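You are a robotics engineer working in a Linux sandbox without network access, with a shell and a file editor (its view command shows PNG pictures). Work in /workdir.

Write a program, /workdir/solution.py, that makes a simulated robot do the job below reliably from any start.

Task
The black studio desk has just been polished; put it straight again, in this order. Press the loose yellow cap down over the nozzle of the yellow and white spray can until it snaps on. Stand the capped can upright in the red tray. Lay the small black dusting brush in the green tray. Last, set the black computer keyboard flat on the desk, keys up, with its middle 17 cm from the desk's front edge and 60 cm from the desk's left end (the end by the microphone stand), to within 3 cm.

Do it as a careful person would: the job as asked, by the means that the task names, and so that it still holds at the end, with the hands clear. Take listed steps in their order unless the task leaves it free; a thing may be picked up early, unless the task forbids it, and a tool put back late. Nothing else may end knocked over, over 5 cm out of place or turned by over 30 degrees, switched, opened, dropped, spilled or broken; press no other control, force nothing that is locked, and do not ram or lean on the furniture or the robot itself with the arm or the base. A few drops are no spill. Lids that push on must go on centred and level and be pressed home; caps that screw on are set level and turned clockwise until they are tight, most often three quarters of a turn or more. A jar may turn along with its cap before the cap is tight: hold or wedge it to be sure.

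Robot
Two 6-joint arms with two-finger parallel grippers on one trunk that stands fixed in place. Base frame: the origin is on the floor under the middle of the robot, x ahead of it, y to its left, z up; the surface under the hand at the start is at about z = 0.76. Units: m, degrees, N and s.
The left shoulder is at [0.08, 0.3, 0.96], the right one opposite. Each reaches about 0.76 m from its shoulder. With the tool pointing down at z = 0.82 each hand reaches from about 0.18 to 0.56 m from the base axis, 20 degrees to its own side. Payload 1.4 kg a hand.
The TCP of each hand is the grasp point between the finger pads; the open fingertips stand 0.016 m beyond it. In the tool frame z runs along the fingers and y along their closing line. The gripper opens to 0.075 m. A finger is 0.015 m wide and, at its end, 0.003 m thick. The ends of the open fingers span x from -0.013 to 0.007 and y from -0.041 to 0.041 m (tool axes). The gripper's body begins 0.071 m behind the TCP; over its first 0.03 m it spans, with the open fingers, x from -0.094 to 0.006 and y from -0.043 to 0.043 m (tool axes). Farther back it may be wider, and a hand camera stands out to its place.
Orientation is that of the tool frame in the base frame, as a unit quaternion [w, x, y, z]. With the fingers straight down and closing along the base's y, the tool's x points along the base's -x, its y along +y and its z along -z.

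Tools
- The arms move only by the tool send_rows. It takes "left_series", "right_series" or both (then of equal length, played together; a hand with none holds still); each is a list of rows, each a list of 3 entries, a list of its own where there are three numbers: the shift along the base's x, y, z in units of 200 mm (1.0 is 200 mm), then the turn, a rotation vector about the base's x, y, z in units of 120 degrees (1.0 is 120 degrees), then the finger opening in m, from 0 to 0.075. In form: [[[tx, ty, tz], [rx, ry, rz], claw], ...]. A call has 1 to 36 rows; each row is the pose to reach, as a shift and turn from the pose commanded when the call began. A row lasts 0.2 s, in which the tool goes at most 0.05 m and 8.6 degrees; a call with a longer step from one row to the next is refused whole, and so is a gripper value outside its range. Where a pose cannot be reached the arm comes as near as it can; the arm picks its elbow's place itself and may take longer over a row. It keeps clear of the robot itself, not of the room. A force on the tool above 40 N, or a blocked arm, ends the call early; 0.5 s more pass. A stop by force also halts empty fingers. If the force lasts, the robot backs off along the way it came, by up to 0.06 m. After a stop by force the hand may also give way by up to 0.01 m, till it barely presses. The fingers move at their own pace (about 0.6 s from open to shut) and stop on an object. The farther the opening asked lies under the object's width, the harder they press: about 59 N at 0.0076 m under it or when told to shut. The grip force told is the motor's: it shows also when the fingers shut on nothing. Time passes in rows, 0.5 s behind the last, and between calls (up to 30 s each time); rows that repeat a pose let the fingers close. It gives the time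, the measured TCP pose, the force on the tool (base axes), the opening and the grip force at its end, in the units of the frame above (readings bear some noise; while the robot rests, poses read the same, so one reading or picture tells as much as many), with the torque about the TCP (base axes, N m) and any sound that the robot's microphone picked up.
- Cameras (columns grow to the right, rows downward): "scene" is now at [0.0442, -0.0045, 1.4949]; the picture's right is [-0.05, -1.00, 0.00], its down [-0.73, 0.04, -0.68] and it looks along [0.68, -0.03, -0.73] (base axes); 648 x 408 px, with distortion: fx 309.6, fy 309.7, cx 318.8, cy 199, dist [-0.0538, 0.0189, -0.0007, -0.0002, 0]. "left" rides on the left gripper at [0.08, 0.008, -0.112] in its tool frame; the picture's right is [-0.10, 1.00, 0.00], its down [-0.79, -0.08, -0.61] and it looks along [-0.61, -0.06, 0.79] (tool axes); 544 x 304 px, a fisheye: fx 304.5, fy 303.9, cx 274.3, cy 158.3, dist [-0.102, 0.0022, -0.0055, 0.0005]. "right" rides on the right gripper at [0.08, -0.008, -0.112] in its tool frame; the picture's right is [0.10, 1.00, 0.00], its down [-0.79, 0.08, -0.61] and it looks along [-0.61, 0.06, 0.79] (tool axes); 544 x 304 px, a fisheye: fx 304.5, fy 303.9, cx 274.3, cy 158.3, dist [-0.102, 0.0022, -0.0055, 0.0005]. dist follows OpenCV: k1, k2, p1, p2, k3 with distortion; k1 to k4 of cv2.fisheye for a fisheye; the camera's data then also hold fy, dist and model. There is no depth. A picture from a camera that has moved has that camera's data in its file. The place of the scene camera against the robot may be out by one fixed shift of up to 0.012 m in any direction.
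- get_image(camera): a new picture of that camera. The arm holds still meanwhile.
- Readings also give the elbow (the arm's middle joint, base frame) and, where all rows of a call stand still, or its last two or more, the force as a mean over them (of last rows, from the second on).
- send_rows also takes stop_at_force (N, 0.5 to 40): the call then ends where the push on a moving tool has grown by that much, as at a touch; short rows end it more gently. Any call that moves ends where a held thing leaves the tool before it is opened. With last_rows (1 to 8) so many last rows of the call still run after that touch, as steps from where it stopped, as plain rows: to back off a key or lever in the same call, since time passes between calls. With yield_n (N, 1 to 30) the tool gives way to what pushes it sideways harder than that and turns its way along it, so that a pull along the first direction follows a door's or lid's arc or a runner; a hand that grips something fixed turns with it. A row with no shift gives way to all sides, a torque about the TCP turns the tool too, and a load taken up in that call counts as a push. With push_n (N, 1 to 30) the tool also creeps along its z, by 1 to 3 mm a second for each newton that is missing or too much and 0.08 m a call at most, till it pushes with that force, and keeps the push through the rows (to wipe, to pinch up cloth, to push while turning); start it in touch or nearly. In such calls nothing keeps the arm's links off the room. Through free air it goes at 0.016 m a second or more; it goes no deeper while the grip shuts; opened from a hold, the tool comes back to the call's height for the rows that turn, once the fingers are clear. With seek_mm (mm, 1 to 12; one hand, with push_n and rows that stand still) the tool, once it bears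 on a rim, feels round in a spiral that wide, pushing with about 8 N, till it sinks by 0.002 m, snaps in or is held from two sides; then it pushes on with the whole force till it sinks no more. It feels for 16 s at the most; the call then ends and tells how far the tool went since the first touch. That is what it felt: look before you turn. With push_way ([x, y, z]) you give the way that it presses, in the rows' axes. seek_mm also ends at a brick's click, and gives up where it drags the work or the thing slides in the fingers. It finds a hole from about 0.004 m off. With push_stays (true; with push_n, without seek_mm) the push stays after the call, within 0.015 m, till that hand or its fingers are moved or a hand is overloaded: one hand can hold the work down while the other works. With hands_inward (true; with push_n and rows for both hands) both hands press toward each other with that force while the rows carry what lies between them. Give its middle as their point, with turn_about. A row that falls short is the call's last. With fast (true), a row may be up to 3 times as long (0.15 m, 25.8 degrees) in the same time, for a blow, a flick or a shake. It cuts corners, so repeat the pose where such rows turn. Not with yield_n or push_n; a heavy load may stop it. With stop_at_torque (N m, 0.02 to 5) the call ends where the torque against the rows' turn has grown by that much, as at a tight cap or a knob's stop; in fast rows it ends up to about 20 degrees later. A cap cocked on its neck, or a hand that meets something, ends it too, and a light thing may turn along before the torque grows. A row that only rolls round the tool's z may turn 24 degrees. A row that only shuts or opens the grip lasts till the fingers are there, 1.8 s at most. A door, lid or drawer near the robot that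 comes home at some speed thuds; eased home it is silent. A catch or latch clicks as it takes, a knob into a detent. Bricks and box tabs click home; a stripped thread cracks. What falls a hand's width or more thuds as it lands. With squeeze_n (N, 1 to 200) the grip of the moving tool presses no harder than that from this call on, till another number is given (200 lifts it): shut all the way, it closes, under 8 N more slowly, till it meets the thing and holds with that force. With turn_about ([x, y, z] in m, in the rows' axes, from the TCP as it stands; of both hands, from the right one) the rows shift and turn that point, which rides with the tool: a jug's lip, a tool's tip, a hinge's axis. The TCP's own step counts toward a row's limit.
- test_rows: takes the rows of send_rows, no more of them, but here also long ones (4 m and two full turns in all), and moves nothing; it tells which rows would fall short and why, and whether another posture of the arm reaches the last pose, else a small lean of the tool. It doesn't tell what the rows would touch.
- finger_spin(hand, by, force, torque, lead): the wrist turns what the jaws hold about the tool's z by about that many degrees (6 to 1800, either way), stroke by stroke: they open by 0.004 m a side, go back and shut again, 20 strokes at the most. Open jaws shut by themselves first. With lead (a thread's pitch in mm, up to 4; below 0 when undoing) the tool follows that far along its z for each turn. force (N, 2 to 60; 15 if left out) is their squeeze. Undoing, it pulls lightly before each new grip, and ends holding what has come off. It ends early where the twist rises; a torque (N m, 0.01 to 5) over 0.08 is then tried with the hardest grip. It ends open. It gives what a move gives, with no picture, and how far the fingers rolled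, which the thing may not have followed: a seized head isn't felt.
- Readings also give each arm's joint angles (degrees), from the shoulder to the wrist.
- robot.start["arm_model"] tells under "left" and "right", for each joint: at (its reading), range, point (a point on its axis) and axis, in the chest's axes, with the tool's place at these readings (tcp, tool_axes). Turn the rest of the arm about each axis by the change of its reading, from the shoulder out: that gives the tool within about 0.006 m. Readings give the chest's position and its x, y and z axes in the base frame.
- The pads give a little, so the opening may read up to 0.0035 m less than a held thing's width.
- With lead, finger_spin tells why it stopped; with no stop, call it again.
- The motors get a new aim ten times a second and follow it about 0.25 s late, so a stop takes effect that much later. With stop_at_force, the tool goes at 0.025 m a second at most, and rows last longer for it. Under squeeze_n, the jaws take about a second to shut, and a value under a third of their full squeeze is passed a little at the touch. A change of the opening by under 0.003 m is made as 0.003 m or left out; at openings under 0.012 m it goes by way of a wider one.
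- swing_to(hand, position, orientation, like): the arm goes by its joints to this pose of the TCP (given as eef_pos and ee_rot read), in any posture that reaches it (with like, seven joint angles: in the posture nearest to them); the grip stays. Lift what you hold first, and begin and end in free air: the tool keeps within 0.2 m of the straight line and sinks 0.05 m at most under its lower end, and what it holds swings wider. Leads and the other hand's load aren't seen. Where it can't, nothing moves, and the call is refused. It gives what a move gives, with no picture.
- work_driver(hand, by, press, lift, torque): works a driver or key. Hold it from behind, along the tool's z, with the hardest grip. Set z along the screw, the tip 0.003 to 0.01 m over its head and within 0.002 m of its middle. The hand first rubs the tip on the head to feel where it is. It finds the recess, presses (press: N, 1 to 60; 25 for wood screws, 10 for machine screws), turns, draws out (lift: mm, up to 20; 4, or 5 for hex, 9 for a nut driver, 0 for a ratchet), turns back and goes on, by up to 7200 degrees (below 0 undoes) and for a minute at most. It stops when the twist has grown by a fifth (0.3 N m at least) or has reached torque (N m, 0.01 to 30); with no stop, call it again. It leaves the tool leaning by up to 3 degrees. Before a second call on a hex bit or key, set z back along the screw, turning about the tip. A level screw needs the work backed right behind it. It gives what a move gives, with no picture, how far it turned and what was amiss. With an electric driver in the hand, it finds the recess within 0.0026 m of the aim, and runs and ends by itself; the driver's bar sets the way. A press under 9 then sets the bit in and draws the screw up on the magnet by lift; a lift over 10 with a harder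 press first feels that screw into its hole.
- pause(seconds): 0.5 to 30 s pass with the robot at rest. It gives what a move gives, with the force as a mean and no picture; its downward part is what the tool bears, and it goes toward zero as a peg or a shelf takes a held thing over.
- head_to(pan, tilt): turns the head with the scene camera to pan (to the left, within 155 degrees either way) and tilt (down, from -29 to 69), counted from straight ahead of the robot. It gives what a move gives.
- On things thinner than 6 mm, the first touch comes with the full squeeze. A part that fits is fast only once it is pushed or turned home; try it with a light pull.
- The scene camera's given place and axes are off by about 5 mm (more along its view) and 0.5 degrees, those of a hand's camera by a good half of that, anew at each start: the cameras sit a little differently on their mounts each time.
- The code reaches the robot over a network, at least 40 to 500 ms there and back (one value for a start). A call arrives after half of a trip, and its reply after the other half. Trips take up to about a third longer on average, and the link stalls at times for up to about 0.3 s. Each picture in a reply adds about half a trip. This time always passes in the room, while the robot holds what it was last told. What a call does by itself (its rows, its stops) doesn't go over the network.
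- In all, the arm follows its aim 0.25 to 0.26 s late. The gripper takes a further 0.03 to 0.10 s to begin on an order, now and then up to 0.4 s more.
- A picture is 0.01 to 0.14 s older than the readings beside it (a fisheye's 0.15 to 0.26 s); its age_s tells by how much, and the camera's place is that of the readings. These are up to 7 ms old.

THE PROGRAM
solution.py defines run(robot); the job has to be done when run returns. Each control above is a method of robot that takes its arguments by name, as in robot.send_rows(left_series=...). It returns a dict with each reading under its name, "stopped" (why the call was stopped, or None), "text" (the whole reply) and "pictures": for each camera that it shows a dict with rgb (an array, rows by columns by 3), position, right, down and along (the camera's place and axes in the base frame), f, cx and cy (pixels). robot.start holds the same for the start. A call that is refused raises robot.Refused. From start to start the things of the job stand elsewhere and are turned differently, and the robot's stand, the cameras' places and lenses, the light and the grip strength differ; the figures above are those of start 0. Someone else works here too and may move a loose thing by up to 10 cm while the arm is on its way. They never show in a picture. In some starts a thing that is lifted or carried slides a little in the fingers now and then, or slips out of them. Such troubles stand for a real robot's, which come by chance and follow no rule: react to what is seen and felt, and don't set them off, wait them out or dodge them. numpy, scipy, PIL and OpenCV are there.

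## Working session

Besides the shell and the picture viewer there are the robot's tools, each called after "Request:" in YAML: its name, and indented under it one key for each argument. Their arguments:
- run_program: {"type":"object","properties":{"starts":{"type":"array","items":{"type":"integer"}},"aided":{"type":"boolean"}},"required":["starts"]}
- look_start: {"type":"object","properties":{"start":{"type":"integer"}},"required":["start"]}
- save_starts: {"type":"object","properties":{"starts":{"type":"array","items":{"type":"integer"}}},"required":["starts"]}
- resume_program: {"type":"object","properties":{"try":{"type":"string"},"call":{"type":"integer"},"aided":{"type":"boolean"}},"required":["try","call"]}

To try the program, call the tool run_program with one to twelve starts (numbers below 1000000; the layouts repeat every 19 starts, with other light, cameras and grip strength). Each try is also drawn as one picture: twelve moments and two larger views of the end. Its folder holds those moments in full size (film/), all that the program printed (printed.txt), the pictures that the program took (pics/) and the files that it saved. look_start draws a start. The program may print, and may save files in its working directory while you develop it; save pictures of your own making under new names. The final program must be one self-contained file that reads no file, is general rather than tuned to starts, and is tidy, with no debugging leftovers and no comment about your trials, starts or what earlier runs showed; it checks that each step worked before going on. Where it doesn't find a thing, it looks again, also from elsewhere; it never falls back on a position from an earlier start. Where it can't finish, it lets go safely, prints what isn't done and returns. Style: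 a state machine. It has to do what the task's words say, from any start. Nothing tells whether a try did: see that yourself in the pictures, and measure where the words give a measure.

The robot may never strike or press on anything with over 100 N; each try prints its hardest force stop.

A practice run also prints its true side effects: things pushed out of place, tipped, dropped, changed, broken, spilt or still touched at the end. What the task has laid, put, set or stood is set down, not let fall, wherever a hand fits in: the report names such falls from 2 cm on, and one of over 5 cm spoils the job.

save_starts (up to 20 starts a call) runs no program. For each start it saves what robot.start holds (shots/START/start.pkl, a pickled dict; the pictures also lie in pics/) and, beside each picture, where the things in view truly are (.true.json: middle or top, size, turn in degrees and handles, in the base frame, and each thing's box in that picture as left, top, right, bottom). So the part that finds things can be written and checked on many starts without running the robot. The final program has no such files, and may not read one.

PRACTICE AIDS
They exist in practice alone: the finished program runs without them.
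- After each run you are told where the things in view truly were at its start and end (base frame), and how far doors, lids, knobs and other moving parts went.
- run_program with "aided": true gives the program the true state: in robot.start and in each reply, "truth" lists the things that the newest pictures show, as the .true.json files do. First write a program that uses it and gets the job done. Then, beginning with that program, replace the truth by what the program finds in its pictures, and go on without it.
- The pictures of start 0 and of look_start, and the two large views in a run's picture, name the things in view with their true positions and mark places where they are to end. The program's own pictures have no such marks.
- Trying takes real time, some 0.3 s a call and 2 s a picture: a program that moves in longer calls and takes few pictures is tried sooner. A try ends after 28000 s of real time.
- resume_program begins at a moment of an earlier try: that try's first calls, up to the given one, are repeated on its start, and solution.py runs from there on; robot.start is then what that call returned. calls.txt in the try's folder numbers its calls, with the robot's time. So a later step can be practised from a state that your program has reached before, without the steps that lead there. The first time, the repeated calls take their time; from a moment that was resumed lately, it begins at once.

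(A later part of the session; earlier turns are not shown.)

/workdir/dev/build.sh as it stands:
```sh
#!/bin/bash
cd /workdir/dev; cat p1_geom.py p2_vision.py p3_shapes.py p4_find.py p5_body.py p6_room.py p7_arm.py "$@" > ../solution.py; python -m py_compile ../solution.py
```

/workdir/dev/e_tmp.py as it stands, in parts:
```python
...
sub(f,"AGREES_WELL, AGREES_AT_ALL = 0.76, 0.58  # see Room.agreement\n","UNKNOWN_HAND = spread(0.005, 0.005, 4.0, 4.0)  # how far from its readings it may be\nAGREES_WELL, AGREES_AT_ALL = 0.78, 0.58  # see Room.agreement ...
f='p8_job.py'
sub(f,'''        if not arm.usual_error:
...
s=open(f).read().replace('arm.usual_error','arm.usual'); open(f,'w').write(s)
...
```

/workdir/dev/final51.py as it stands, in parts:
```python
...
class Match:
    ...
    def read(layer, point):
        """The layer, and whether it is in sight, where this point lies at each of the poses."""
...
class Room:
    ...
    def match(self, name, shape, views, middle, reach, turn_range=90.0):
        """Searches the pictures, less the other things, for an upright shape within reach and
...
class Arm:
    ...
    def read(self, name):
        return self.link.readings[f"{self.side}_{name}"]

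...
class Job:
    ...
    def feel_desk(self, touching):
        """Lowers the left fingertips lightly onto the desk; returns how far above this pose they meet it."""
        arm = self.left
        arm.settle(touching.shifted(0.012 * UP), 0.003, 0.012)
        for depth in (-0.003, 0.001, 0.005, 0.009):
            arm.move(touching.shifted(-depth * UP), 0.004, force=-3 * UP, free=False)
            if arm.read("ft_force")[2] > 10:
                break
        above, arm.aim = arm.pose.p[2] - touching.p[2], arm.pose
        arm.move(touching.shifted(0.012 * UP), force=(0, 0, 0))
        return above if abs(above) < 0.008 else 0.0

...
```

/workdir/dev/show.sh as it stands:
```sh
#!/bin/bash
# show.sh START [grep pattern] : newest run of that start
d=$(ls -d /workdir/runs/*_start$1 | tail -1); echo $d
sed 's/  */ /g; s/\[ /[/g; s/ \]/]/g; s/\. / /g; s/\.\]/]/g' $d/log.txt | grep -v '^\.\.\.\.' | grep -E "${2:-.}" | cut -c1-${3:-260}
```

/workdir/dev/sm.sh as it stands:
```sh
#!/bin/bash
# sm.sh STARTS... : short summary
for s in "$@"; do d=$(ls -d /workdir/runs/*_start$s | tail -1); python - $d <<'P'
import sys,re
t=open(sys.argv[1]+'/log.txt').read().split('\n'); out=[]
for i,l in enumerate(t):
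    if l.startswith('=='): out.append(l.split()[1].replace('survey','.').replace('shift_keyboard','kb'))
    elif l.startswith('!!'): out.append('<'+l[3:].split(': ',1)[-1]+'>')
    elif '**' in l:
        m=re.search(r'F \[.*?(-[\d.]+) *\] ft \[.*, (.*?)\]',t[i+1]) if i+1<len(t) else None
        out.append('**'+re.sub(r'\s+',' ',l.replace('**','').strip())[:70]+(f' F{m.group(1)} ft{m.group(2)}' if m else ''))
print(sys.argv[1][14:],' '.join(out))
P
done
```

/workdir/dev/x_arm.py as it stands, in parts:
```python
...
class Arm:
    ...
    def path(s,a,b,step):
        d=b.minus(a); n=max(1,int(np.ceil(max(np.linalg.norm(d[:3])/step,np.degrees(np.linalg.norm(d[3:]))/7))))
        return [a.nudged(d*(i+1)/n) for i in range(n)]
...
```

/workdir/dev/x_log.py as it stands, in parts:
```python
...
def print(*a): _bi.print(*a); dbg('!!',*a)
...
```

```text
truly, at the end (base frame, m): furniture polish can middle [0.531, -0.231, 0.86], turned 60.0 degrees; reject tray top [0.53, -0.23, 0.763], turned -90.0 degrees; dusting brush middle [0.482, -0.351, 0.78], turned -1.0 degrees; tested tray top [0.48, -0.35, 0.763], turned 0.0 degrees; computer keyboard middle [0.473, 0.204, 0.768], turned -90.0 degrees; studio desk middle [0.71, -0.622, 0.384], turned -90.0 degrees; microfiber cloth middle [0.418, -0.552, 0.763], its own corners [[0.308, -0.459, 0.763], [0.324, -0.656, 0.763], [0.521, -0.641, 0.766], [0.506, -0.445, 0.763]], 100% lying open; tested tray middle [0.48, -0.35, 0.772], turned 0.0 degrees; lid middle [0.531, -0.231, 0.953], turned -102.0 degrees; metronome rod middle [0.56, -0.625, 0.877], turned to 0.0 degrees (shut 0.0, open 22.0); metronome middle [0.599, -0.625, 0.86], turned -90.0 degrees; wireless mouse middle [0.62, -0.4, 0.779], turned -90.0 degrees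; reject tray middle [0.53, -0.23, 0.772], turned -90.0 degrees; charging plug middle [0.599, -0.253, 0.763], turned -100.0 degrees; control key middle [0.425, 0.403, 0.784], slid to -0.0 (shut 0.0, open 0.004)
truly, parts that move: t key slides from 0 (shut) to 4 (open) mm: -0 at the start, -0 to -0 on the way, -0 at the end; six key slides from 0 (shut) to 4 (open) mm: -0 at the start, -0 to -0 on the way, -0 at the end; five key slides from 0 (shut) to 4 (open) mm: -0 at the start, -0 to -0 on the way, -0 at the end; y key slides from 0 (shut) to 4 (open) mm: -0 at the start, -0 to -0 on the way, -0 at the end; r key slides from 0 (shut) to 4 (open) mm: -0 at the start, -0 to -0 on the way, -0 at the end; seven key slides from 0 (shut) to 4 (open) mm: -0 at the start, -0 to -0 on the way, -0 at the end; g key slides from 0 (shut) to 4 (open) mm: -0 at the start, -0 to -0 on the way, -0 at the end; f key slides from 0 (shut) to 4 (open) mm: -0 at the start, -0 to -0 on the way, -0 at the end
take_brush: the right arm was hindered: stopped in row 5 (right hand): the held thing left the tool; the commanded pose is now the measured one
The desk is put straight.

start 128: the program ran to its end; ended at 350 s after 264 calls; force stops 0; side effects: none; picture: runs/053_start128/film.png
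truly, at the start (base frame, m): furniture polish can middle [0.493, -0.048, 0.857], turned 85.0 degrees; reject tray top [0.53, -0.18, 0.763], turned -90.0 degrees; dusting brush middle [0.339, -0.297, 0.777], turned 37.0 degrees; tested tray top [0.48, -0.3, 0.763], turned 0.0 degrees; computer keyboard middle [0.368, 0.332, 0.768], turned -91.0 degrees; studio desk middle [0.71, -0.572, 0.384], turned -90.0 degrees; equals key middle [0.395, 0.308, 0.784], slid to -0.0 (shut 0.0, open 0.004); backspace key middle [0.395, 0.28, 0.784], slid to -0.0 (shut 0.0, open 0.004); close bracket key middle [0.376, 0.299, 0.784], slid to -0.0 (shut 0.0, open 0.004); f eleven key middle [0.419, 0.289, 0.784], slid to -0.0 (shut 0.0, open 0.004); f ten key middle [0.42, 0.308, 0.784], slid to -0.0 (shut 0.0, open 0.004); open bracket key middle [0.376, 0.318, 0.784], slid to -0.0 (shut 0.0, open 0.004); backslash key middle [0.376, 0.276, 0.784], slid to -0.0 (shut 0.0, open 0.004); minus key middle [0.395, 0.327, 0.784], slid to -0.0 (shut 0.0, open 0.004); f twelve key middle [0.419, 0.271, 0.784], slid to -0.0 (shut 0.0, open 0.004); f nine key middle [0.42, 0.327, 0.784], slid to -0.0 (shut 0.0, open 0.004)
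truly, at the end (base frame, m): furniture polish can middle [0.528, -0.182, 0.86], turned 83.0 degrees; reject tray top [0.53, -0.18, 0.763], turned -90.0 degrees; dusting brush middle [0.482, -0.3, 0.78], turned 1.0 degrees; tested tray top [0.48, -0.3, 0.763], turned 0.0 degrees; computer keyboard middle [0.465, 0.255, 0.768], turned -89.0 degrees; studio desk middle [0.71, -0.572, 0.384], turned -90.0 degrees; microfiber cloth middle [0.418, -0.502, 0.763], its own corners [[0.308, -0.409, 0.763], [0.324, -0.606, 0.763], [0.521, -0.591, 0.766], [0.506, -0.395, 0.763]], 100% lying open; metronome weight middle [0.56, -0.575, 0.902], slid to 0.04 (shut 0.0, open 0.075); metronome rod middle [0.56, -0.575, 0.877], turned to 0.0 degrees (shut 0.0, open 22.0); tested tray middle [0.48, -0.3, 0.772], turned 0.0 degrees; lid middle [0.528, -0.182, 0.953], turned -98.0 degrees; metronome middle [0.599, -0.575, 0.86], turned -90.0 degrees; wireless mouse middle [0.62, -0.35, 0.779], turned -90.0 degrees; metronome winding key middle [0.61, -0.646, 0.79], turned to 0.0 degrees (shut 0.0, open 360.0); reject tray middle [0.53, -0.18, 0.772], turned -90.0 degrees; control key middle [0.413, 0.452, 0.784], slid to -0.0 (shut 0.0, open 0.004)
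truly, parts that move: equals key slides from 0 (shut) to 4 (open) mm: -0 at the start, -0 to -0 on the way, -0 at the end; backspace key slides from 0 (shut) to 4 (open) mm: -0 at the start, -0 to -0 on the way, -0 at the end; close bracket key slides from 0 (shut) to 4 (open) mm: -0 at the start, -0 to -0 on the way, -0 at the end; f eleven key slides from 0 (shut) to 4 (open) mm: -0 at the start, -0 to -0 on the way, -0 at the end; f ten key slides from 0 (shut) to 4 (open) mm: -0 at the start, -0 to -0 on the way, -0 at the end; open bracket key slides from 0 (shut) to 4 (open) mm: -0 at the start, -0 to -0 on the way, -0 at the end; backslash key slides from 0 (shut) to 4 (open) mm: -0 at the start, -0 to -0 on the way, -0 at the end; minus key slides from 0 (shut) to 4 (open) mm: -0 at the start, -0 to -0 on the way, -0 at the end
take_brush: the brush is not where it should be
The desk is put straight.

start 129: the program ran to its end; ended at 332 s after 253 calls; force stops 0; side effects: none; picture: runs/053_start129/film.png
truly, at the start (base frame, m): furniture polish can middle [0.494, -0.065, 0.857], turned 35.0 degrees; reject tray top [0.48, -0.18, 0.763], turned -90.0 degrees; dusting brush middle [0.297, -0.229, 0.777], turned 37.0 degrees; tested tray top [0.43, -0.3, 0.763], turned 0.0 degrees; computer keyboard middle [0.365, 0.353, 0.768], turned -91.0 degrees; studio desk middle [0.66, -0.572, 0.384], turned -90.0 degrees; backspace key middle [0.392, 0.301, 0.784], slid to -0.0 (shut 0.0, open 0.004); f twelve key middle [0.416, 0.292, 0.784], slid to -0.0 (shut 0.0, open 0.004); f eleven key middle [0.416, 0.31, 0.784], slid to -0.0 (shut 0.0, open 0.004); backslash key middle [0.373, 0.297, 0.784], slid to -0.0 (shut 0.0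, open 0.004); insert key middle [0.391, 0.268, 0.784], slid to -0.0 (shut 0.0, open 0.004); equals key middle [0.392, 0.329, 0.784], slid to -0.0 (shut 0.0, open 0.004); close bracket key middle [0.373, 0.32, 0.784], slid to -0.0 (shut 0.0, open 0.004); print key middle [0.416, 0.268, 0.784], slid to -0.0 (shut 0.0, open 0.004); f ten key middle [0.417, 0.329, 0.784], slid to -0.0 (shut 0.0, open 0.004); delete key middle [0.372, 0.269, 0.784], slid to -0.0 (shut 0.0, open 0.004)
truly, at the end (base frame, m): furniture polish can middle [0.48, -0.183, 0.86], turned 37.0 degrees; reject tray top [0.48, -0.18, 0.763], turned -90.0 degrees; dusting brush middle [0.432, -0.302, 0.78], turned 0.0 degrees; tested tray top [0.43, -0.3, 0.763], turned 0.0 degrees; computer keyboard middle [0.429, 0.256, 0.768], turned -88.0 degrees; studio desk middle [0.66, -0.572, 0.384], turned -90.0 degrees; microfiber cloth middle [0.368, -0.502, 0.763], its own corners [[0.258, -0.409, 0.763], [0.274, -0.606, 0.763], [0.471, -0.591, 0.766], [0.456, -0.395, 0.763]], 100% lying open; metronome weight middle [0.51, -0.575, 0.902], slid to 0.04 (shut 0.0, open 0.075); metronome rod middle [0.51, -0.575, 0.877], turned to 0.0 degrees (shut 0.0, open 22.0); tested tray middle [0.43, -0.3, 0.772], turned 0.0 degrees; metronome middle [0.549, -0.575, 0.86], turned -90.0 degrees; lid middle [0.48, -0.183, 0.953], turned -98.0 degrees; wireless mouse middle [0.57, -0.35, 0.779], turned -90.0 degrees; metronome winding key middle [0.56, -0.646, 0.79], turned to 0.0 degrees (shut 0.0, open 360.0); control key middle [0.375, 0.453, 0.784], slid to -0.0 (shut 0.0, open 0.004); reject tray middle [0.48, -0.18, 0.772], turned -90.0 degrees
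truly, parts that move: backspace key slides from 0 (shut) to 4 (open) mm: -0 at the start, -0 to -0 on the way, -0 at the end; f twelve key slides from 0 (shut) to 4 (open) mm: -0 at the start, -0 to -0 on the way, -0 at the end; f eleven key slides from 0 (shut) to 4 (open) mm: -0 at the start, -0 to -0 on the way, -0 at the end; backslash key slides from 0 (shut) to 4 (open) mm: -0 at the start, -0 to -0 on the way, -0 at the end; insert key slides from 0 (shut) to 4 (open) mm: -0 at the start, -0 to -0 on the way, -0 at the end; equals key slides from 0 (shut) to 4 (open) mm: -0 at the start, -0 to -0 on the way, -0 at the end; close bracket key slides from 0 (shut) to 4 (open) mm: -0 at the start, -0 to -0 on the way, -0 at the end; print key slides from 0 (shut) to 4 (open) mm: -0 at the start, -0 to -0 on the way, -0 at the end
The desk is put straight.

start 130: the program ran to its end; ended at 317 s after 260 calls; force stops 0; side effects: none; picture: runs/053_start130/film.png
truly, at the start (base frame, m): furniture polish can middle [0.456, 0.004, 0.857], turned 148.0 degrees; reject tray top [0.48, -0.13, 0.763], turned -90.0 degrees; dusting brush middle [0.368, -0.14, 0.777], turned -173.0 degrees; tested tray top [0.43, -0.25, 0.763], turned 0.0 degrees; computer keyboard middle [0.352, 0.474, 0.768], turned -91.0 degrees; studio desk middle [0.66, -0.522, 0.384], turned -90.0 degrees; keypad slash key middle [0.377, 0.31, 0.784], slid to -0.0 (shut 0.0, open 0.004); keypad star key middle [0.377, 0.291, 0.784], slid to -0.0 (shut 0.0, open 0.004); num key middle [0.377, 0.329, 0.784], slid to -0.0 (shut 0.0, open 0.004); keypad minus key middle [0.376, 0.273, 0.784], slid to -0.0 (shut 0.0, open 0.004); keypad eight key middle [0.358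, 0.31, 0.784], slid to -0.0 (shut 0.0, open 0.004); keypad nine key middle [0.358, 0.292, 0.784], slid to -0.0 (shut 0.0, open 0.004); keypad seven key middle [0.359, 0.329, 0.784], slid to -0.0 (shut 0.0, open 0.004); pause key middle [0.402, 0.352, 0.784], slid to -0.0 (shut 0.0, open 0.004); page up key middle [0.378, 0.352, 0.784], slid to -0.0 (shut 0.0, open 0.004); keypad plus key middle [0.348, 0.273, 0.784], slid to -0.0 (shut 0.0, open 0.004)
truly, at the end (base frame, m): furniture polish can middle [0.484, -0.128, 0.86], turned 149.0 degrees; reject tray top [0.48, -0.13, 0.763], turned -90.0 degrees; dusting brush middle [0.428, -0.25, 0.78], turned -179.0 degrees; tested tray top [0.43, -0.25, 0.763], turned 0.0 degrees; computer keyboard middle [0.421, 0.315, 0.768], turned -95.0 degrees; studio desk middle [0.66, -0.522, 0.384], turned -90.0 degrees; metronome weight middle [0.51, -0.525, 0.902], slid to 0.04 (shut 0.0, open 0.075); microfiber cloth middle [0.368, -0.452, 0.763], its own corners [[0.258, -0.359, 0.763], [0.274, -0.556, 0.763], [0.471, -0.541, 0.766], [0.456, -0.345, 0.763]], 100% lying open; metronome rod middle [0.51, -0.525, 0.877], turned to 0.0 degrees (shut 0.0, open 22.0); metronome middle [0.549, -0.525, 0.86], turned -90.0 degrees; tested tray middle [0.43, -0.25, 0.772], turned 0.0 degrees; metronome winding key middle [0.56, -0.596, 0.79], turned to 0.0 degrees (shut 0.0, open 360.0); lid middle [0.484, -0.128, 0.953], turned -100.0 degrees; wireless mouse middle [0.57, -0.3, 0.779], turned -90.0 degrees; control key middle [0.392, 0.517, 0.784], slid to -0.0 (shut 0.0, open 0.004); system key middle [0.39, 0.494, 0.784], slid to -0.0 (shut 0.0, open 0.004)
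truly, parts that move: keypad slash key slides from 0 (shut) to 4 (open) mm: -0 at the start, -0 to -0 on the way, -0 at the end; keypad star key slides from 0 (shut) to 4 (open) mm: -0 at the start, -0 to -0 on the way, -0 at the end; num key slides from 0 (shut) to 4 (open) mm: -0 at the start, -0 to -0 on the way, -0 at the end; keypad minus key slides from 0 (shut) to 4 (open) mm: -0 at the start, -0 to -0 on the way, -0 at the end; keypad eight key slides from 0 (shut) to 4 (open) mm: -0 at the start, -0 to -0 on the way, -0 at the end; keypad nine key slides from 0 (shut) to 4 (open) mm: -0 at the start, -0 to -0 on the way, -0 at the end; keypad seven key slides from 0 (shut) to 4 (open) mm: -0 at the start, -0 to -0 on the way, -0 at the end; pause key slides from 0 (shut) to 4 (open) mm: -0 at the start, -0 to -0 on the way, -0 at the end
The desk is put straight.

start 131: the program ran to its end; ended at 516 s after 316 calls; force stops 0; side effects: none; picture: runs/053_start131/film.png
truly, at the start (base frame, m): furniture polish can middle [0.529, 0.002, 0.857], turned -163.0 degrees; reject tray top [0.58, -0.18, 0.763], turned -90.0 degrees; dusting brush middle [0.487, -0.17, 0.777], turned -86.0 degrees; tested tray top [0.53, -0.3, 0.763], turned 0.0 degrees; computer keyboard middle [0.471, 0.355, 0.768], turned -91.0 degrees; studio desk middle [0.76, -0.572, 0.384], turned -90.0 degrees; right control key middle [0.423, 0.297, 0.784], slid to -0.0 (shut 0.0, open 0.004); menu key middle [0.423, 0.321, 0.784], slid to -0.0 (shut 0.0, open 0.004); left key middle [0.422, 0.272, 0.784], slid to -0.0 (shut 0.0, open 0.004); right shift key middle [0.442, 0.311, 0.784], slid to -0.0 (shut 0.0, open 0.004); function key middle [0.423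, 0.344, 0.784], slid to -0.0 (shut 0.0, open 0.004); down key middle [0.422, 0.253, 0.784], slid to -0.0 (shut 0.0, open 0.004); up key middle [0.441, 0.253, 0.784], slid to -0.0 (shut 0.0, open 0.004); enter key middle [0.46, 0.306, 0.784], slid to -0.0 (shut 0.0, open 0.004); slash key middle [0.442, 0.346, 0.784], slid to -0.0 (shut 0.0, open 0.004); right key middle [0.422, 0.234, 0.784], slid to -0.0 (shut 0.0, open 0.004)
truly, at the end (base frame, m): furniture polish can middle [0.584, -0.181, 0.86], turned -167.0 degrees; reject tray top [0.58, -0.18, 0.763], turned -90.0 degrees; dusting brush middle [0.526, -0.301, 0.78], turned 0.0 degrees; tested tray top [0.532, -0.3, 0.763], turned 0.0 degrees; computer keyboard middle [0.516, 0.254, 0.768], turned -88.0 degrees; studio desk middle [0.76, -0.572, 0.384], turned -90.0 degrees; microfiber cloth middle [0.468, -0.502, 0.763], its own corners [[0.358, -0.409, 0.763], [0.374, -0.606, 0.763], [0.571, -0.591, 0.766], [0.556, -0.395, 0.763]], 100% lying open; metronome weight middle [0.61, -0.575, 0.902], slid to 0.04 (shut 0.0, open 0.075); metronome rod middle [0.61, -0.575, 0.877], turned to 0.0 degrees (shut 0.0, open 22.0); tested tray middle [0.532, -0.3, 0.772], turned 0.0 degrees; lid middle [0.584, -0.181, 0.953], turned -96.0 degrees; metronome middle [0.649, -0.575, 0.86], turned -90.0 degrees; wireless mouse middle [0.67, -0.35, 0.779], turned -90.0 degrees; reject tray middle [0.58, -0.18, 0.772], turned -90.0 degrees
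truly, parts that move: right control key slides from 0 (shut) to 4 (open) mm: -0 at the start, -0 to -0 on the way, -0 at the end; menu key slides from 0 (shut) to 4 (open) mm: -0 at the start, -0 to -0 on the way, -0 at the end; left key slides from 0 (shut) to 4 (open) mm: -0 at the start, -0 to -0 on the way, -0 at the end; right shift key slides from 0 (shut) to 4 (open) mm: -0 at the start, -0 to -0 on the way, -0 at the end; function key slides from 0 (shut) to 4 (open) mm: -0 at the start, -0 to -0 on the way, -0 at the end; down key slides from 0 (shut) to 4 (open) mm: -0 at the start, -0 to -0 on the way, -0 at the end; up key slides from 0 (shut) to 4 (open) mm: -0 at the start, -0 to -0 on the way, -0 at the end; enter key slides from 0 (shut) to 4 (open) mm: -0 at the start, -0 to -0 on the way, -0 at the end
shift_keyboard: the fingertips ride over the keyboard's edge
The desk is put straight.

start 132: the program ran to its end; ended at 286 s after 214 calls; force stops 0; side effects: none; picture: runs/053_start132/film.png
truly, at the start (base frame, m): furniture polish can middle [0.553, -0.06, 0.857], turned 116.0 degrees; reject tray top [0.53, -0.23, 0.763], turned -90.0 degrees; dusting brush middle [0.398, -0.26, 0.777], turned 159.0 degrees; tested tray top [0.48, -0.35, 0.763], turned 0.0 degrees; computer keyboard middle [0.366, 0.203, 0.768], turned -91.0 degrees; studio desk middle [0.71, -0.622, 0.384], turned -90.0 degrees; six key middle [0.395, 0.291, 0.784], slid to -0.0 (shut 0.0, open 0.004); five key middle [0.395, 0.31, 0.784], slid to -0.0 (shut 0.0, open 0.004); t key middle [0.376, 0.301, 0.784], slid to -0.0 (shut 0.0, open 0.004); seven key middle [0.394, 0.273, 0.784], slid to -0.0 (shut 0.0, open 0.004); y key middle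 [0.376, 0.282, 0.784], slid to -0.0 (shut 0.0, open 0.004); f four key middle [0.419, 0.31, 0.784], slid to -0.0 (shut 0.0, open 0.004); f five key middle [0.419, 0.282, 0.784], slid to -0.0 (shut 0.0, open 0.004); r key middle [0.376, 0.32, 0.784], slid to -0.0 (shut 0.0, open 0.004); four key middle [0.395, 0.329, 0.784], slid to -0.0 (shut 0.0, open 0.004); u key middle [0.375, 0.264, 0.784], slid to -0.0 (shut 0.0, open 0.004)
truly, at the end (base frame, m): furniture polish can middle [0.533, -0.233, 0.86], turned 112.0 degrees; reject tray top [0.53, -0.23, 0.763], turned -90.0 degrees; dusting brush middle [0.48, -0.351, 0.78], turned -180.0 degrees; tested tray top [0.48, -0.35, 0.763], turned 0.0 degrees; computer keyboard middle [0.47, 0.199, 0.768], turned -88.0 degrees; studio desk middle [0.71, -0.622, 0.384], turned -90.0 degrees; microfiber cloth middle [0.418, -0.552, 0.763], its own corners [[0.308, -0.459, 0.763], [0.324, -0.656, 0.763], [0.521, -0.641, 0.766], [0.506, -0.445, 0.763]], 100% lying open; tested tray middle [0.48, -0.35, 0.772], turned 0.0 degrees; lid middle [0.533, -0.233, 0.953], turned -99.0 degrees; metronome rod middle [0.56, -0.625, 0.877], turned to 0.0 degrees (shut 0.0, open 22.0); metronome middle [0.599, -0.625, 0.86], turned -90.0 degrees; wireless mouse middle [0.62, -0.4, 0.779], turned -90.0 degrees; reject tray middle [0.53, -0.23, 0.772], turned -90.0 degrees; charging plug middle [0.599, -0.253, 0.763], turned -100.0 degrees; control key middle [0.415, 0.396, 0.784], slid to -0.0 (shut 0.0, open 0.004)
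truly, parts that move: six key slides from 0 (shut) to 4 (open) mm: -0 at the start, -0 to -0 on the way, -0 at the end; five key slides from 0 (shut) to 4 (open) mm: -0 at the start, -0 to -0 on the way, -0 at the end; t key slides from 0 (shut) to 4 (open) mm: -0 at the start, -0 to -0 on the way, -0 at the end; seven key slides from 0 (shut) to 4 (open) mm: -0 at the start, -0 to -0 on the way, -0 at the end; y key slides from 0 (shut) to 4 (open) mm: -0 at the start, -0 to -0 on the way, -0 at the end; f four key slides from 0 (shut) to 4 (open) mm: -0 at the start, -0 to -0 on the way, -0 at the end; f five key slides from 0 (shut) to 4 (open) mm: -0 at the start, -0 to -0 on the way, -0 at the end; r key slides from 0 (shut) to 4 (open) mm: -0 at the start, -0 to -0 on the way, -0 at the end
The desk is put straight.

start 133: the program ran to its end; ended at 303 s after 255 calls; force stops 0; side effects: none; picture: runs/053_start133/film.png
truly, at the start (base frame, m): furniture polish can middle [0.547, -0.022, 0.857], turned 81.0 degrees; reject tray top [0.53, -0.13, 0.763], turned -90.0 degrees; dusting brush middle [0.413, -0.145, 0.777], turned -149.0 degrees; tested tray top [0.48, -0.25, 0.763], turned 0.0 degrees; computer keyboard middle [0.418, 0.46, 0.768], turned -91.0 degrees; studio desk middle [0.71, -0.522, 0.384], turned -90.0 degrees; keypad five key middle [0.406, 0.297, 0.784], slid to -0.0 (shut 0.0, open 0.004); keypad two key middle [0.387, 0.297, 0.784], slid to -0.0 (shut 0.0, open 0.004); keypad four key middle [0.406, 0.315, 0.784], slid to -0.0 (shut 0.0, open 0.004); keypad one key middle [0.387, 0.315, 0.784], slid to -0.0 (shut 0.0, open 0.004); keypad six key middle [0.405, 0.278, 0.784], slid to -0.0 (shut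 0.0, open 0.004); keypad three key middle [0.387, 0.278, 0.784], slid to -0.0 (shut 0.0, open 0.004); keypad eight key middle [0.424, 0.296, 0.784], slid to -0.0 (shut 0.0, open 0.004); keypad zero key middle [0.368, 0.306, 0.784], slid to -0.0 (shut 0.0, open 0.004); keypad seven key middle [0.425, 0.315, 0.784], slid to -0.0 (shut 0.0, open 0.004); keypad nine key middle [0.424, 0.278, 0.784], slid to -0.0 (shut 0.0, open 0.004)
truly, at the end (base frame, m): furniture polish can middle [0.531, -0.13, 0.86], turned 81.0 degrees; reject tray top [0.53, -0.13, 0.763], turned -90.0 degrees; dusting brush middle [0.488, -0.25, 0.78], turned 180.0 degrees; tested tray top [0.48, -0.25, 0.763], turned 0.0 degrees; computer keyboard middle [0.473, 0.31, 0.768], turned -90.0 degrees; studio desk middle [0.71, -0.522, 0.384], turned -90.0 degrees; microfiber cloth middle [0.418, -0.452, 0.763], its own corners [[0.308, -0.359, 0.763], [0.324, -0.556, 0.763], [0.521, -0.541, 0.766], [0.506, -0.345, 0.763]], 100% lying open; metronome weight middle [0.56, -0.525, 0.902], slid to 0.04 (shut 0.0, open 0.075); metronome rod middle [0.56, -0.525, 0.877], turned to 0.0 degrees (shut 0.0, open 22.0); metronome middle [0.599, -0.525, 0.86], turned -90.0 degrees; tested tray middle [0.48, -0.25, 0.772], turned 0.0 degrees; lid middle [0.531, -0.13, 0.953], turned -97.0 degrees; metronome winding key middle [0.61, -0.596, 0.79], turned to 0.0 degrees (shut 0.0, open 360.0); wireless mouse middle [0.62, -0.3, 0.779], turned -90.0 degrees; control key middle [0.425, 0.509, 0.784], slid to -0.0 (shut 0.0, open 0.004); system key middle [0.425, 0.485, 0.784], slid to -0.0 (shut 0.0, open 0.004)
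truly, parts that move: keypad five key slides from 0 (shut) to 4 (open) mm: -0 at the start, -0 to -0 on the way, -0 at the end; keypad two key slides from 0 (shut) to 4 (open) mm: -0 at the start, -0 to -0 on the way, -0 at the end; keypad four key slides from 0 (shut) to 4 (open) mm: -0 at the start, -0 to -0 on the way, -0 at the end; keypad one key slides from 0 (shut) to 4 (open) mm: -0 at the start, -0 to -0 on the way, -0 at the end; keypad six key slides from 0 (shut) to 4 (open) mm: -0 at the start, -0 to -0 on the way, -0 at the end; keypad three key slides from 0 (shut) to 4 (open) mm: -0 at the start, -0 to -0 on the way, -0 at the end; keypad eight key slides from 0 (shut) to 4 (open) mm: -0 at the start, -0 to -0 on the way, -0 at the end; keypad zero key slides from 0 (shut) to 4 (open) mm: -0 at the start, -0 to -0 on the way, -0 at the end
The desk is put straight.

start 134: the program ran to its end; ended at 320 s after 261 calls; force stops 0; side effects: none; picture: runs/053_start134/film.png
truly, at the start (base frame, m): furniture polish can middle [0.481, -0.136, 0.857], turned 95.0 degrees; reject tray top [0.53, -0.23, 0.763], turned -90.0 degrees; dusting brush middle [0.336, -0.289, 0.777], turned -139.0 degrees; tested tray top [0.48, -0.35, 0.763], turned 0.0 degrees; computer keyboard middle [0.429, 0.331, 0.768], turned -91.0 degrees; studio desk middle [0.71, -0.622, 0.384], turned -90.0 degrees; right shift key middle [0.4, 0.287, 0.784], slid to -0.0 (shut 0.0, open 0.004); menu key middle [0.381, 0.297, 0.784], slid to -0.0 (shut 0.0, open 0.004); slash key middle [0.4, 0.322, 0.784], slid to -0.0 (shut 0.0, open 0.004); enter key middle [0.418, 0.282, 0.784], slid to -0.0 (shut 0.0, open 0.004); quote key middle [0.419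, 0.312, 0.784], slid to -0.0 (shut 0.0, open 0.004); function key middle [0.381, 0.32, 0.784], slid to -0.0 (shut 0.0, open 0.004); right control key middle [0.381, 0.273, 0.784], slid to -0.0 (shut 0.0, open 0.004); close bracket key middle [0.437, 0.298, 0.784], slid to -0.0 (shut 0.0, open 0.004); semicolon key middle [0.419, 0.331, 0.784], slid to -0.0 (shut 0.0, open 0.004); period key middle [0.4, 0.341, 0.784], slid to -0.0 (shut 0.0, open 0.004)
truly, at the end (base frame, m): furniture polish can middle [0.535, -0.232, 0.86], turned 97.0 degrees; reject tray top [0.53, -0.23, 0.763], turned -90.0 degrees; dusting brush middle [0.481, -0.35, 0.78], turned -180.0 degrees; tested tray top [0.48, -0.35, 0.763], turned 0.0 degrees; computer keyboard middle [0.467, 0.205, 0.768], turned -89.0 degrees; studio desk middle [0.71, -0.622, 0.384], turned -90.0 degrees; microfiber cloth middle [0.418, -0.552, 0.763], its own corners [[0.308, -0.459, 0.763], [0.324, -0.656, 0.763], [0.521, -0.641, 0.766], [0.506, -0.445, 0.763]], 100% lying open; tested tray middle [0.48, -0.35, 0.772], turned 0.0 degrees; lid middle [0.535, -0.232, 0.953], turned -99.0 degrees; metronome rod middle [0.56, -0.625, 0.877], turned to 0.0 degrees (shut 0.0, open 22.0); metronome middle [0.599, -0.625, 0.86], turned -90.0 degrees; wireless mouse middle [0.62, -0.4, 0.779], turned -90.0 degrees; reject tray middle [0.53, -0.23, 0.772], turned -90.0 degrees; charging plug middle [0.599, -0.253, 0.763], turned -100.0 degrees; control key middle [0.417, 0.403, 0.784], slid to -0.0 (shut 0.0, open 0.004); system key middle [0.418, 0.379, 0.784], slid to -0.0 (shut 0.0, open 0.004)
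truly, parts that move: right shift key slides from 0 (shut) to 4 (open) mm: -0 at the start, -0 to -0 on the way, -0 at the end; menu key slides from 0 (shut) to 4 (open) mm: -0 at the start, -0 to -0 on the way, -0 at the end; slash key slides from 0 (shut) to 4 (open) mm: -0 at the start, -0 to -0 on the way, -0 at the end; enter key slides from 0 (shut) to 4 (open) mm: -0 at the start, -0 to -0 on the way, -0 at the end; quote key slides from 0 (shut) to 4 (open) mm: -0 at the start, -0 to -0 on the way, -0 at the end; function key slides from 0 (shut) to 4 (open) mm: -0 at the start, -0 to -0 on the way, -0 at the end; right control key slides from 0 (shut) to 4 (open) mm: -0 at the start, -0 to -0 on the way, -0 at the end; close bracket key slides from 0 (shut) to 4 (open) mm: -0 at the start, -0 to -0 on the way, -0 at the end
The desk is put straight.

start 135: the program ran to its end; ended at 315 s after 258 calls; force stops 0; side effects: none; picture: runs/053_start135/film.png
truly, at the start (base frame, m): furniture polish can middle [0.415, -0.179, 0.857], turned 170.0 degrees; reject tray top [0.53, -0.23, 0.763], turned -90.0 degrees; dusting brush middle [0.349, -0.367, 0.777], turned -175.0 degrees; tested tray top [0.48, -0.35, 0.763], turned 0.0 degrees; computer keyboard middle [0.384, 0.269, 0.768], turned -91.0 degrees; studio desk middle [0.71, -0.622, 0.384], turned -90.0 degrees; o key middle [0.393, 0.292, 0.784], slid to -0.0 (shut 0.0, open 0.004); nine key middle [0.412, 0.301, 0.784], slid to -0.0 (shut 0.0, open 0.004); i key middle [0.393, 0.311, 0.784], slid to -0.0 (shut 0.0, open 0.004); zero key middle [0.411, 0.283, 0.784], slid to -0.0 (shut 0.0, open 0.004); eight key middle [0.412, 0.32, 0.784], slid to -0.0 (shut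 0.0, open 0.004); k key middle [0.374, 0.307, 0.784], slid to -0.0 (shut 0.0, open 0.004); p key middle [0.393, 0.274, 0.784], slid to -0.0 (shut 0.0, open 0.004); l key middle [0.374, 0.288, 0.784], slid to -0.0 (shut 0.0, open 0.004); u key middle [0.393, 0.33, 0.784], slid to -0.0 (shut 0.0, open 0.004); j key middle [0.375, 0.325, 0.784], slid to -0.0 (shut 0.0, open 0.004)
truly, at the end (base frame, m): furniture polish can middle [0.533, -0.232, 0.86], turned 174.0 degrees; reject tray top [0.53, -0.23, 0.763], turned -90.0 degrees; dusting brush middle [0.481, -0.348, 0.78], turned -179.0 degrees; tested tray top [0.48, -0.35, 0.763], turned 0.0 degrees; computer keyboard middle [0.468, 0.209, 0.768], turned -90.0 degrees; studio desk middle [0.71, -0.622, 0.384], turned -90.0 degrees; microfiber cloth middle [0.418, -0.552, 0.763], its own corners [[0.308, -0.459, 0.763], [0.324, -0.656, 0.763], [0.521, -0.641, 0.766], [0.506, -0.445, 0.763]], 100% lying open; tested tray middle [0.48, -0.35, 0.772], turned 0.0 degrees; lid middle [0.533, -0.232, 0.953], turned -99.0 degrees; metronome rod middle [0.56, -0.625, 0.877], turned to 0.0 degrees (shut 0.0, open 22.0); metronome middle [0.599, -0.625, 0.86], turned -90.0 degrees; reject tray middle [0.53, -0.23, 0.772], turned -90.0 degrees; wireless mouse middle [0.62, -0.4, 0.779], turned -90.0 degrees; charging plug middle [0.599, -0.253, 0.763], turned -100.0 degrees; control key middle [0.42, 0.408, 0.784], slid to -0.0 (shut 0.0, open 0.004); system key middle [0.42, 0.384, 0.784], slid to -0.0 (shut 0.0, open 0.004)
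truly, parts that move: o key slides from 0 (shut) to 4 (open) mm: -0 at the start, -0 to -0 on the way, -0 at the end; nine key slides from 0 (shut) to 4 (open) mm: -0 at the start, -0 to -0 on the way, -0 at the end; i key slides from 0 (shut) to 4 (open) mm: -0 at the start, -0 to -0 on the way, -0 at the end; zero key slides from 0 (shut) to 4 (open) mm: -0 at the start, -0 to -0 on the way, -0 at the end; eight key slides from 0 (shut) to 4 (open) mm: -0 at the start, -0 to -0 on the way, -0 at the end; k key slides from 0 (shut) to 4 (open) mm: -0 at the start, -0 to -0 on the way, -0 at the end; p key slides from 0 (shut) to 4 (open) mm: -0 at the start, -0 to -0 on the way, -0 at the end; l key slides from 0 (shut) to 4 (open) mm: -0 at the start, -0 to -0 on the way, -0 at the end
The desk is put straight.
```

```bash
cd /workdir/dev && ./sm.sh 131; ./show.sh 131 . 170 | awk '/== shift_keyboard/{c++} c>=1' | grep -E '^(==|!!| S| \*\*)|ft' | cut -c1-150 | awk '{a[NR]=$0} END{for(i=1;i<=NR;i++) print a[i]}' | head -70
```

```text
053_start131 . take_cap fetch_can put_down . take_cap bring_cap seat_cap press_cap **106 ['heard: snap'] F-24. ft21.4 lift_can stand_can . take_brush lay_brush . kb . kb <the fingertips ride over the keyboard's edge> back_off . kb . finish <The desk is put straight.>
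== shift_keyboard 199 t 297.3
 220 l [457 573 778] miss [0.5 -3.8 1.3 -0.8 0.2 -0] F [-0 -3.7 -0.3] ft [-2.8, 2.5, 1.5] lag [31.7 6.8] w0.0
 221 l [457 573 778] miss [0.5 -3.7 1.2 -0.8 0.2 -0] F [-0.1 -4.7 -0.4] ft [-0.2, 5.2, 1.6] lag [37.9 8.1] w0.0
 222 l [457 572 778] miss [0.2 -3.5 1.2 -0.7 0.3 -0.1] F [-0.1 -5.7 -0.5] ft [2.6, 9.0, 2.2] lag [44 9.4] w0.0
 223 l [457 572 778] miss [0.2 -3.5 1.3 -0.6 0.2 -0.2] F [-0.1 -6.7 -0.5] ft [-4.5, 3.5, 0.8] lag [50.3 10.7] w0.0
 224 l [456 566 780] miss [1.1 2 -0.3 0.2 0 -0.2] F [-0.1 -7.7 -0.6] ft [3.8, 12.2, -0.7] lag [48.7 10.1] w0.0
 225 l [457 558 780] miss [0.6 -2.2 -0.6 -0.5 -0.2 0] F [-0.1 -7.5 -0.6] ft [2.9, 11.1, -0.4] lag [50.1 10.2] w0.0
 226 l [456 548 781] miss [1.1 -0 -1.3 -0.1 -0 0.2] F [-0.1 -7.7 -0.6] ft [0.2, 8.9, -0.9] lag [49.6 10.2] w0.0
 227 l [456 541 781] miss [0.9 -2.8 -1.3 -0.4 0.4 0.1] F [-0.1 -7.7 -0.6] ft [2.7, 11.4, -1.3] lag [52.2 10.5] w0.0
 228 l [456 532 781] miss [1 -1.6 -1.3 -0.5 0.3 -0.2] F [-0.1 -8.1 -0.6] ft [2.2, 10.9, -1.0] lag [52.2 10.8] w0.0
 229 l [456 520 781] miss [0.7 2.1 -1.5 0.1 -0.2 0.4] F [-0.1 -8.2 -0.7] ft [2.4, 10.9, -1.3] lag [50 10.4] w0.0
 230 l [456 511 781] miss [0.7 -1.2 -1 0.6 -0.2 -0.3] F [-0.1 -8 -0.6] ft [3.1, 10.4, -2.0] lag [51.4 9.9] w0.0
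 231 l [456 501 780] miss [1.2 0.7 -0.8 -0 -0.1 0.1] F [-0.1 -8.2 -0.7] ft [2.8, 9.8, -1.2] lag [49.6 9.9] w0.0
 232 l [456 489 780] miss [0.5 2.2 -0.7 0.1 0.1 0.2] F [-0.1 -8.1 -0.6] ft [6.3, 12.4, -1.9] lag [48 9.8] w0.0
 233 l [456 479 780] miss [0.1 -0.8 -0.4 0.2 -0.1 0.1] F [-0.1 -7.8 -0.6] ft [3.3, 9.4, -1.3] lag [48.4 9.3] w0.0
 234 l [456 472 780] miss [0.7 1 -0.1 0.1 -0.3 -0.1] F [-0.1 -7.9 -0.6] ft [4.7, 10.8, -0.7] lag [46.9 9.3] w0.0
== survey 237 t 366.1
 S {'keyboard': (467, 246, 1), 'desk': (345, 846, 0), 'can': (585, -191, 157), 'red tray': (579, -189, -89), 'green tray': (531, -308, 0), 'brush': (5
== shift_keyboard 242 t 375.5
 267 l [398 277 784] miss [3.8 0.7 -1.7 -0.2 -0.6 -0.1] F [4.3 0.1 -0.3] ft [-6.8, 0.2, 1.2] lag [41.4 7.7] w0.0
 268 l [413 274 792] miss [-10.8 3.3 -8.9 0.2 1.8 0.1] F [5.3 0.1 -0.4] ft [-4.8, 0.2, 2.4] lag [33 6.7] w0.0
!! shift_keyboard: the fingertips ride over the keyboard's edge
== back_off 271 t 426.2
== survey 271 t 426.2
 S {'keyboard': (468, 246, 1), 'desk': (345, 846, 0), 'can': (584, -191, 157), 'red tray': (579, -190, -88), 'green tray': (531, -308, 0), 'brush': (5
== shift_keyboard 277 t 440.6
 299 l [399 244 774] miss [3.6 0.5 2.2 -0.1 -1 -0.1] F [3.5 0.1 -0.3] ft [0.3, -3.1, -1.8] lag [34.3 7] w0.0
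 300 l [399 244 774] miss [3.7 0.6 2 -0 -0.9 -0.1] F [4.5 0.1 -0.4] ft [-1.9, -1.9, -3.5] lag [42.5 8.6] w0.0
 301 l [399 244 774] miss [3.8 0.6 1.9 -0 -0.7 0.2] F [5.5 0.1 -0.4] ft [-1.5, -3.1, -3.6] lag [50.6 10.1] w0.0
 302 l [400 244 774] miss [3.5 0.7 1.6 0 -0.6 0.1] F [6.5 0.1 -0.5] ft [-4.6, -0.7, -5.4] lag [62.6 11.9] w0.0
 303 l [403 243 777] miss [1 1.3 -0.6 -0 -0.2 0.2] F [7.5 0.1 -0.6] ft [-5.7, 0.6, -4.6] lag [67.2 13] w0.0
 304 l [406 242 777] miss [0.5 1.9 -1.4 0.2 0.3 0] F [7.6 0.2 -0.6] ft [-11.8, 2.5, -0.5] lag [62.3 11.8] w0.0
 305 l [415 242 776] miss [1.3 2.1 -0.5 0.1 -0.2 -0.4] F [7.7 0.2 -0.6] ft [-9.6, 1.0, -1.4] lag [63 11.8] w0.0
 306 l [423 243 776] miss [2 2 0 0.3 -0.5 -0.3] F [7.8 0.2 -0.6] ft [-9.2, 1.0, -1.3] lag [65.1 12.3] w0.0
 307 l [433 243 777] miss [-0 2.1 -1.1 0 -0.2 -0.1] F [8 0.2 -0.6] ft [-8.3, 0.1, -2.0] lag [64.6 12.4] w0.0
 308 l [442 243 777] miss [1 2.1 -1 0 -0.1 -0.1] F [8 0.2 -0.6] ft [-10.3, -0.5, -1.4] lag [65.6 12.4] w0.0
== survey 311 t 500.1
 S {'keyboard': (510, 246, 2), 'desk': (345, 847, 0), 'can': (586, -192, 157), 'red tray': (579, -189, -89), 'green tray': (530, -308, 0), 'brush': (5
== finish 317 t 514.7
!! The desk is put straight.
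```

```bash
cd /workdir/dev && ./show.sh 131 . 150 | awk '/== shift_keyboard 242/{c++} c>=1' | head -56 | cut -c1-130 | grep -v '^ S'
```

```text
== shift_keyboard 242 t 375.5
 244 l [357 277 844] miss [0.5 -0.3 -1.7 -0.1 -0 -0.1] w0.0
 245 l [354 275 823] miss [3.7 1.5 4.6 -0.2 -1 0.3] w0.0
 246 l [362 276 830] miss [-5 0.6 -2.2 0.2 0.7 -0.1] w0.0
 247 l [357 278 828] miss [0.5 -1.1 -0.5 -0.1 0.1 -0.5] w0.0
 250 l [358 277 789] miss [-0.1 -0.2 0.8 -0.3 -0.3 0.1] w0.0
 251 l [346 277 774] miss [11.3 -0.5 7.3 0.4 -2.7 0.2] F [-0 -0 -3] w0.0
 252 l [348 279 770] miss [9.9 -2.2 6.9 0.2 -2.1 0] F [-0 -0 -3] w0.0
 253 l [348 280 770] miss [9.6 -3.2 3.2 0.3 -2.1 0] F [-0 -0 -3] w0.0
 254 l [359 280 792] miss [-1.9 -3.3 -1.7 0.3 0 -0.3] w0.0
 255 l [360 276 784] miss [-2.2 0.8 -1.4 0 0.2 0.1] w0.0
 256 l [355 276 782] miss [2 0.2 0.8 -0.1 -0.1 0.1] w0.0
 257 l [364 276 783] miss [-0.1 0.9 0 -0 0 -0] w0.0
 258 l [373 274 781] miss [-1.4 2.5 1.4 0 0.2 -0] w0.0
 259 l [381 276 783] miss [-1 0.7 0.2 -0.1 0.2 -0.2] w0.0
 260 l [388 275 782] miss [-0.3 1.7 0.6 -0.2 0.2 -0.2] w0.0
 261 l [395 276 782] miss [0.5 1.2 1.3 -0 0 0.1] w0.0
 262 l [395 277 779] miss [6.4 0.6 4 -0.1 -1.4 0.1] F [0 0 -0] w0.0
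 263 l [396 277 779] miss [6.6 0.6 3.8 0.1 -1.3 -0.1] F [1 0 -0.1] w0.0
 264 l [396 277 780] miss [6.6 0.7 3.2 0.1 -1.4 -0.2] F [2 0 -0.2] w0.0
 265 l [397 276 784] miss [2.6 1.2 -1.3 0.2 -0.5 -0.1] F [3 0.1 -0.2] w0.0
 266 l [398 277 784] miss [3.8 0.8 -1.7 0.2 -0.8 -0.1] F [3.3 0.1 -0.3] w0.0
 267 l [398 277 784] miss [3.8 0.7 -1.7 -0.2 -0.6 -0.1] F [4.3 0.1 -0.3] ft [-6.8, 0.2, 1.2] lag [41.4 7.7] w0.0
 268 l [413 274 792] miss [-10.8 3.3 -8.9 0.2 1.8 0.1] F [5.3 0.1 -0.4] ft [-4.8, 0.2, 2.4] lag [33 6.7] w0.0
 269 l [394 276 785] miss [0.1 1.4 1.9 -0 0.3 0.1] w0.0
 270 l [393 278 837] miss [1.3 -0.3 -0.5 -0.1 -0.5 0] w0.0
!! shift_keyboard: the fingertips ride over the keyboard's edge
== back_off 271 t 426.2
== survey 271 t 426.2
 273 l [61 562 1000] miss [-0.7 -1.9 0.3 -0 -0.2 0.2] w0.0
== shift_keyboard 277 t 440.6
 279 l [359 244 846] miss [0.2 -1 -3 0.6 0.1 -0.7] w0.0
 280 l [357 244 825] miss [2.3 -0.3 2.6 -0.2 -0.3 0.3] w0.0
 283 l [358 245 788] miss [1.7 -1.2 1.5 -0.1 -0.1 0] w0.0
 284 l [350 244 774] miss [8.8 -1 6.9 0 -1.9 0.3] F [-0 -0 -3] w0.0
 285 l [350 244 771] miss [9.1 -0.8 5.4 0 -1.9 0.1] F [-0 -0 -3] w0.0
 286 l [350 245 771] miss [9 -1.3 1.5 -0.3 -1.8 0.1] F [-0 -0 -3] w0.0
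 287 l [350 245 771] miss [8.8 -1.3 -2.2 -0.6 -1.7 -0.1] F [-0 -0 -3] w0.0
 288 l [361 244 791] miss [-1.5 -0.5 -1.3 -0.1 0.1 0.1] w0.0
 289 l [360 243 775] miss [-0.7 0.8 0.7 -0 0 -0.1] w0.0
 290 l [367 242 776] miss [-0.7 1.8 -0.2 0 0.4 -0.2] w0.0
 291 l [375 243 777] miss [-0.9 1 -0.6 -0.1 0.1 0.1] w0.0
 292 l [381 242 777] miss [0.9 1.3 -0.7 0.2 0 0.1] w0.0
 293 l [387 242 778] miss [0.6 2.5 -1.7 0.1 0.2 0] F [0.1 0 -0] w0.0
 294 l [396 242 778] miss [-1.3 2.5 -1.9 0.2 0.3 -0.1] F [0.2 0 -0] w0.0
 295 l [398 243 774] miss [4.7 1 1.7 -0.1 -1.2 -0] F [0.1 0 -0] w0.0
 296 l [398 244 774] miss [6.7 0.7 2.3 -0.3 -1.6 -0] F [0.5 0 -0] w0.0
 297 l [398 244 774] miss [6.7 0.7 2.1 -0.2 -1.5 -0] F [1.5 0 -0.1] w0.0
 298 l [398 244 774] miss [3.9 0.6 2.1 -0.1 -1.2 0.1] F [2.5 0.1 -0.2] w0.0
 299 l [399 244 774] miss [3.6 0.5 2.2 -0.1 -1 -0.1] F [3.5 0.1 -0.3] ft [0.3, -3.1, -1.8] lag [34.3 7] w0.0
 300 l [399 244 774] miss [3.7 0.6 2 -0 -0.9 -0.1] F [4.5 0.1 -0.4] ft [-1.9, -1.9, -3.5] lag [42.5 8.6] w0.0
 301 l [399 244 774] miss [3.8 0.6 1.9 -0 -0.7 0.2] F [5.5 0.1 -0.4] ft [-1.5, -3.1, -3.6] lag [50.6 10.1] w0.0
 302 l [400 244 774] miss [3.5 0.7 1.6 0 -0.6 0.1] F [6.5 0.1 -0.5] ft [-4.6, -0.7, -5.4] lag [62.6 11.9] w0.0
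 303 l [403 243 777] miss [1 1.3 -0.6 -0 -0.2 0.2] F [7.5 0.1 -0.6] ft [-5.7, 0.6, -4.6] lag [67.2 13] w0.0
 304 l [406 242 777] miss [0.5 1.9 -1.4 0.2 0.3 0] F [7.6 0.2 -0.6] ft [-11.8, 2.5, -0.5] lag [62.3 11.8] w0.0
```

```bash
cd /workdir/dev && cat > t131.py <<'E'
import glob,re,os,numpy as np
out=[]
for d in sorted(glob.glob('/workdir/runs/04[4-9]_*')+glob.glob('/workdir/runs/05*')):
    if not os.path.exists(d+'/log.txt'): continue
    t=open(d+'/log.txt').read().split('\n'); seq=[]
    for k,l in enumerate(t):
        m=re.match(r' +(\d+) l \[([^\]]*)\] miss \[([^\]]*)\] F \[([^\]]*)\]',l)
        if m and np.allclose(np.array(m.group(4).split(),float),[0,0,-3]):
            seq.append((np.array(m.group(2).split(),float),np.array(m.group(3).split(),float)))
        elif seq:
            depth=(-3,1,5,9)[len(seq)-1]
            above=-seq[-1][1][2]-depth
            end=next((x for x in t[k:] if x.startswith(('!!','=='))),'')
            out.append((above,len(seq),[int(s[0][2]) for s in seq],int(seq[-1][0][0]),d[14:],end[:60] if end.startswith('!!') else ''))
            seq=[]
out.sort()
print(len(out),np.percentile([o[0] for o in out],[0,5,25,50,75,95,100]).round(1))
for o in out[:12]+out[-5:]: print(round(o[0],1),*o[1:])
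print([ (round(o[0],1),o[4],o[5]) for o in out if o[5]])
E
python t131.py; grep -c "ride over" /workdir/runs/04[4-9]*/printed.txt /workdir/runs/05*/printed.txt | grep -v ':0'
```

```text
77 [-8.2 -6.8 -2.9 -0.5  1.2  4.2  6.3]
-8.2 3 [774, 770, 770] 348 053_start131 !! shift_keyboard: the fingertips ride over the keyboard's e
-7.7 4 [774, 771, 770, 770] 348 050_start74 
-6.9 4 [775, 772, 770, 769] 244 046_start91 
-6.8 4 [774, 771, 771, 771] 350 053_start131 
-6.8 4 [775, 772, 770, 769] 252 053_start129 
-6.5 3 [774, 771, 771] 357 050_start17 
-6.5 4 [774, 772, 771, 771] 353 050_start93 
-6.3 4 [773, 772, 772, 772] 353 046_start93 
-6.2 3 [773, 772, 772] 353 052_start112 
-5.4 3 [777, 773, 771] 246 048_start110 
-4.7 3 [774, 773, 773] 357 046_start98 
-4.3 3 [776, 774, 774] 276 049_start4 
4.0 1 [782] 283 049_start100 
5.1 4 [782, 782, 782, 782] 334 048_start111 
5.7 4 [783, 783, 782, 782] 343 045_start16 
5.7 4 [783, 783, 783, 782] 341 053_start130 
6.3 4 [784, 784, 783, 783] 349 046_start92 
[(np.float64(-8.2), '053_start131', "!! shift_keyboard: the fingertips ride over the keyboard's e")]
/workdir/runs/053_start131/printed.txt:1
```

```bash
cd /workdir/dev && python - <<'E'
s=open('p8_job.py').read()
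a="return above if abs(above) < 0.008 else 0.0"
assert s.count(a)==1
open('p8_job.py','w').write(s.replace(a,"return above if abs(above) < 0.011 else 0.0"))
E
./build.sh p8_job.py && mkdir -p bak54 && cp p[1-8]_*.py bak54/ && cp ../solution.py final54.py && diff final51.py ../solution.py; cd /tmp && python -c "exec(open('/workdir/solution.py').read()); print('loads')"; grep -cE "open\(|pickle|dbg|truth" /workdir/solution.py
```

```text
2140c2140
<         return above if abs(above) < 0.008 else 0.0
---
>         return above if abs(above) < 0.011 else 0.0
loads
0
```

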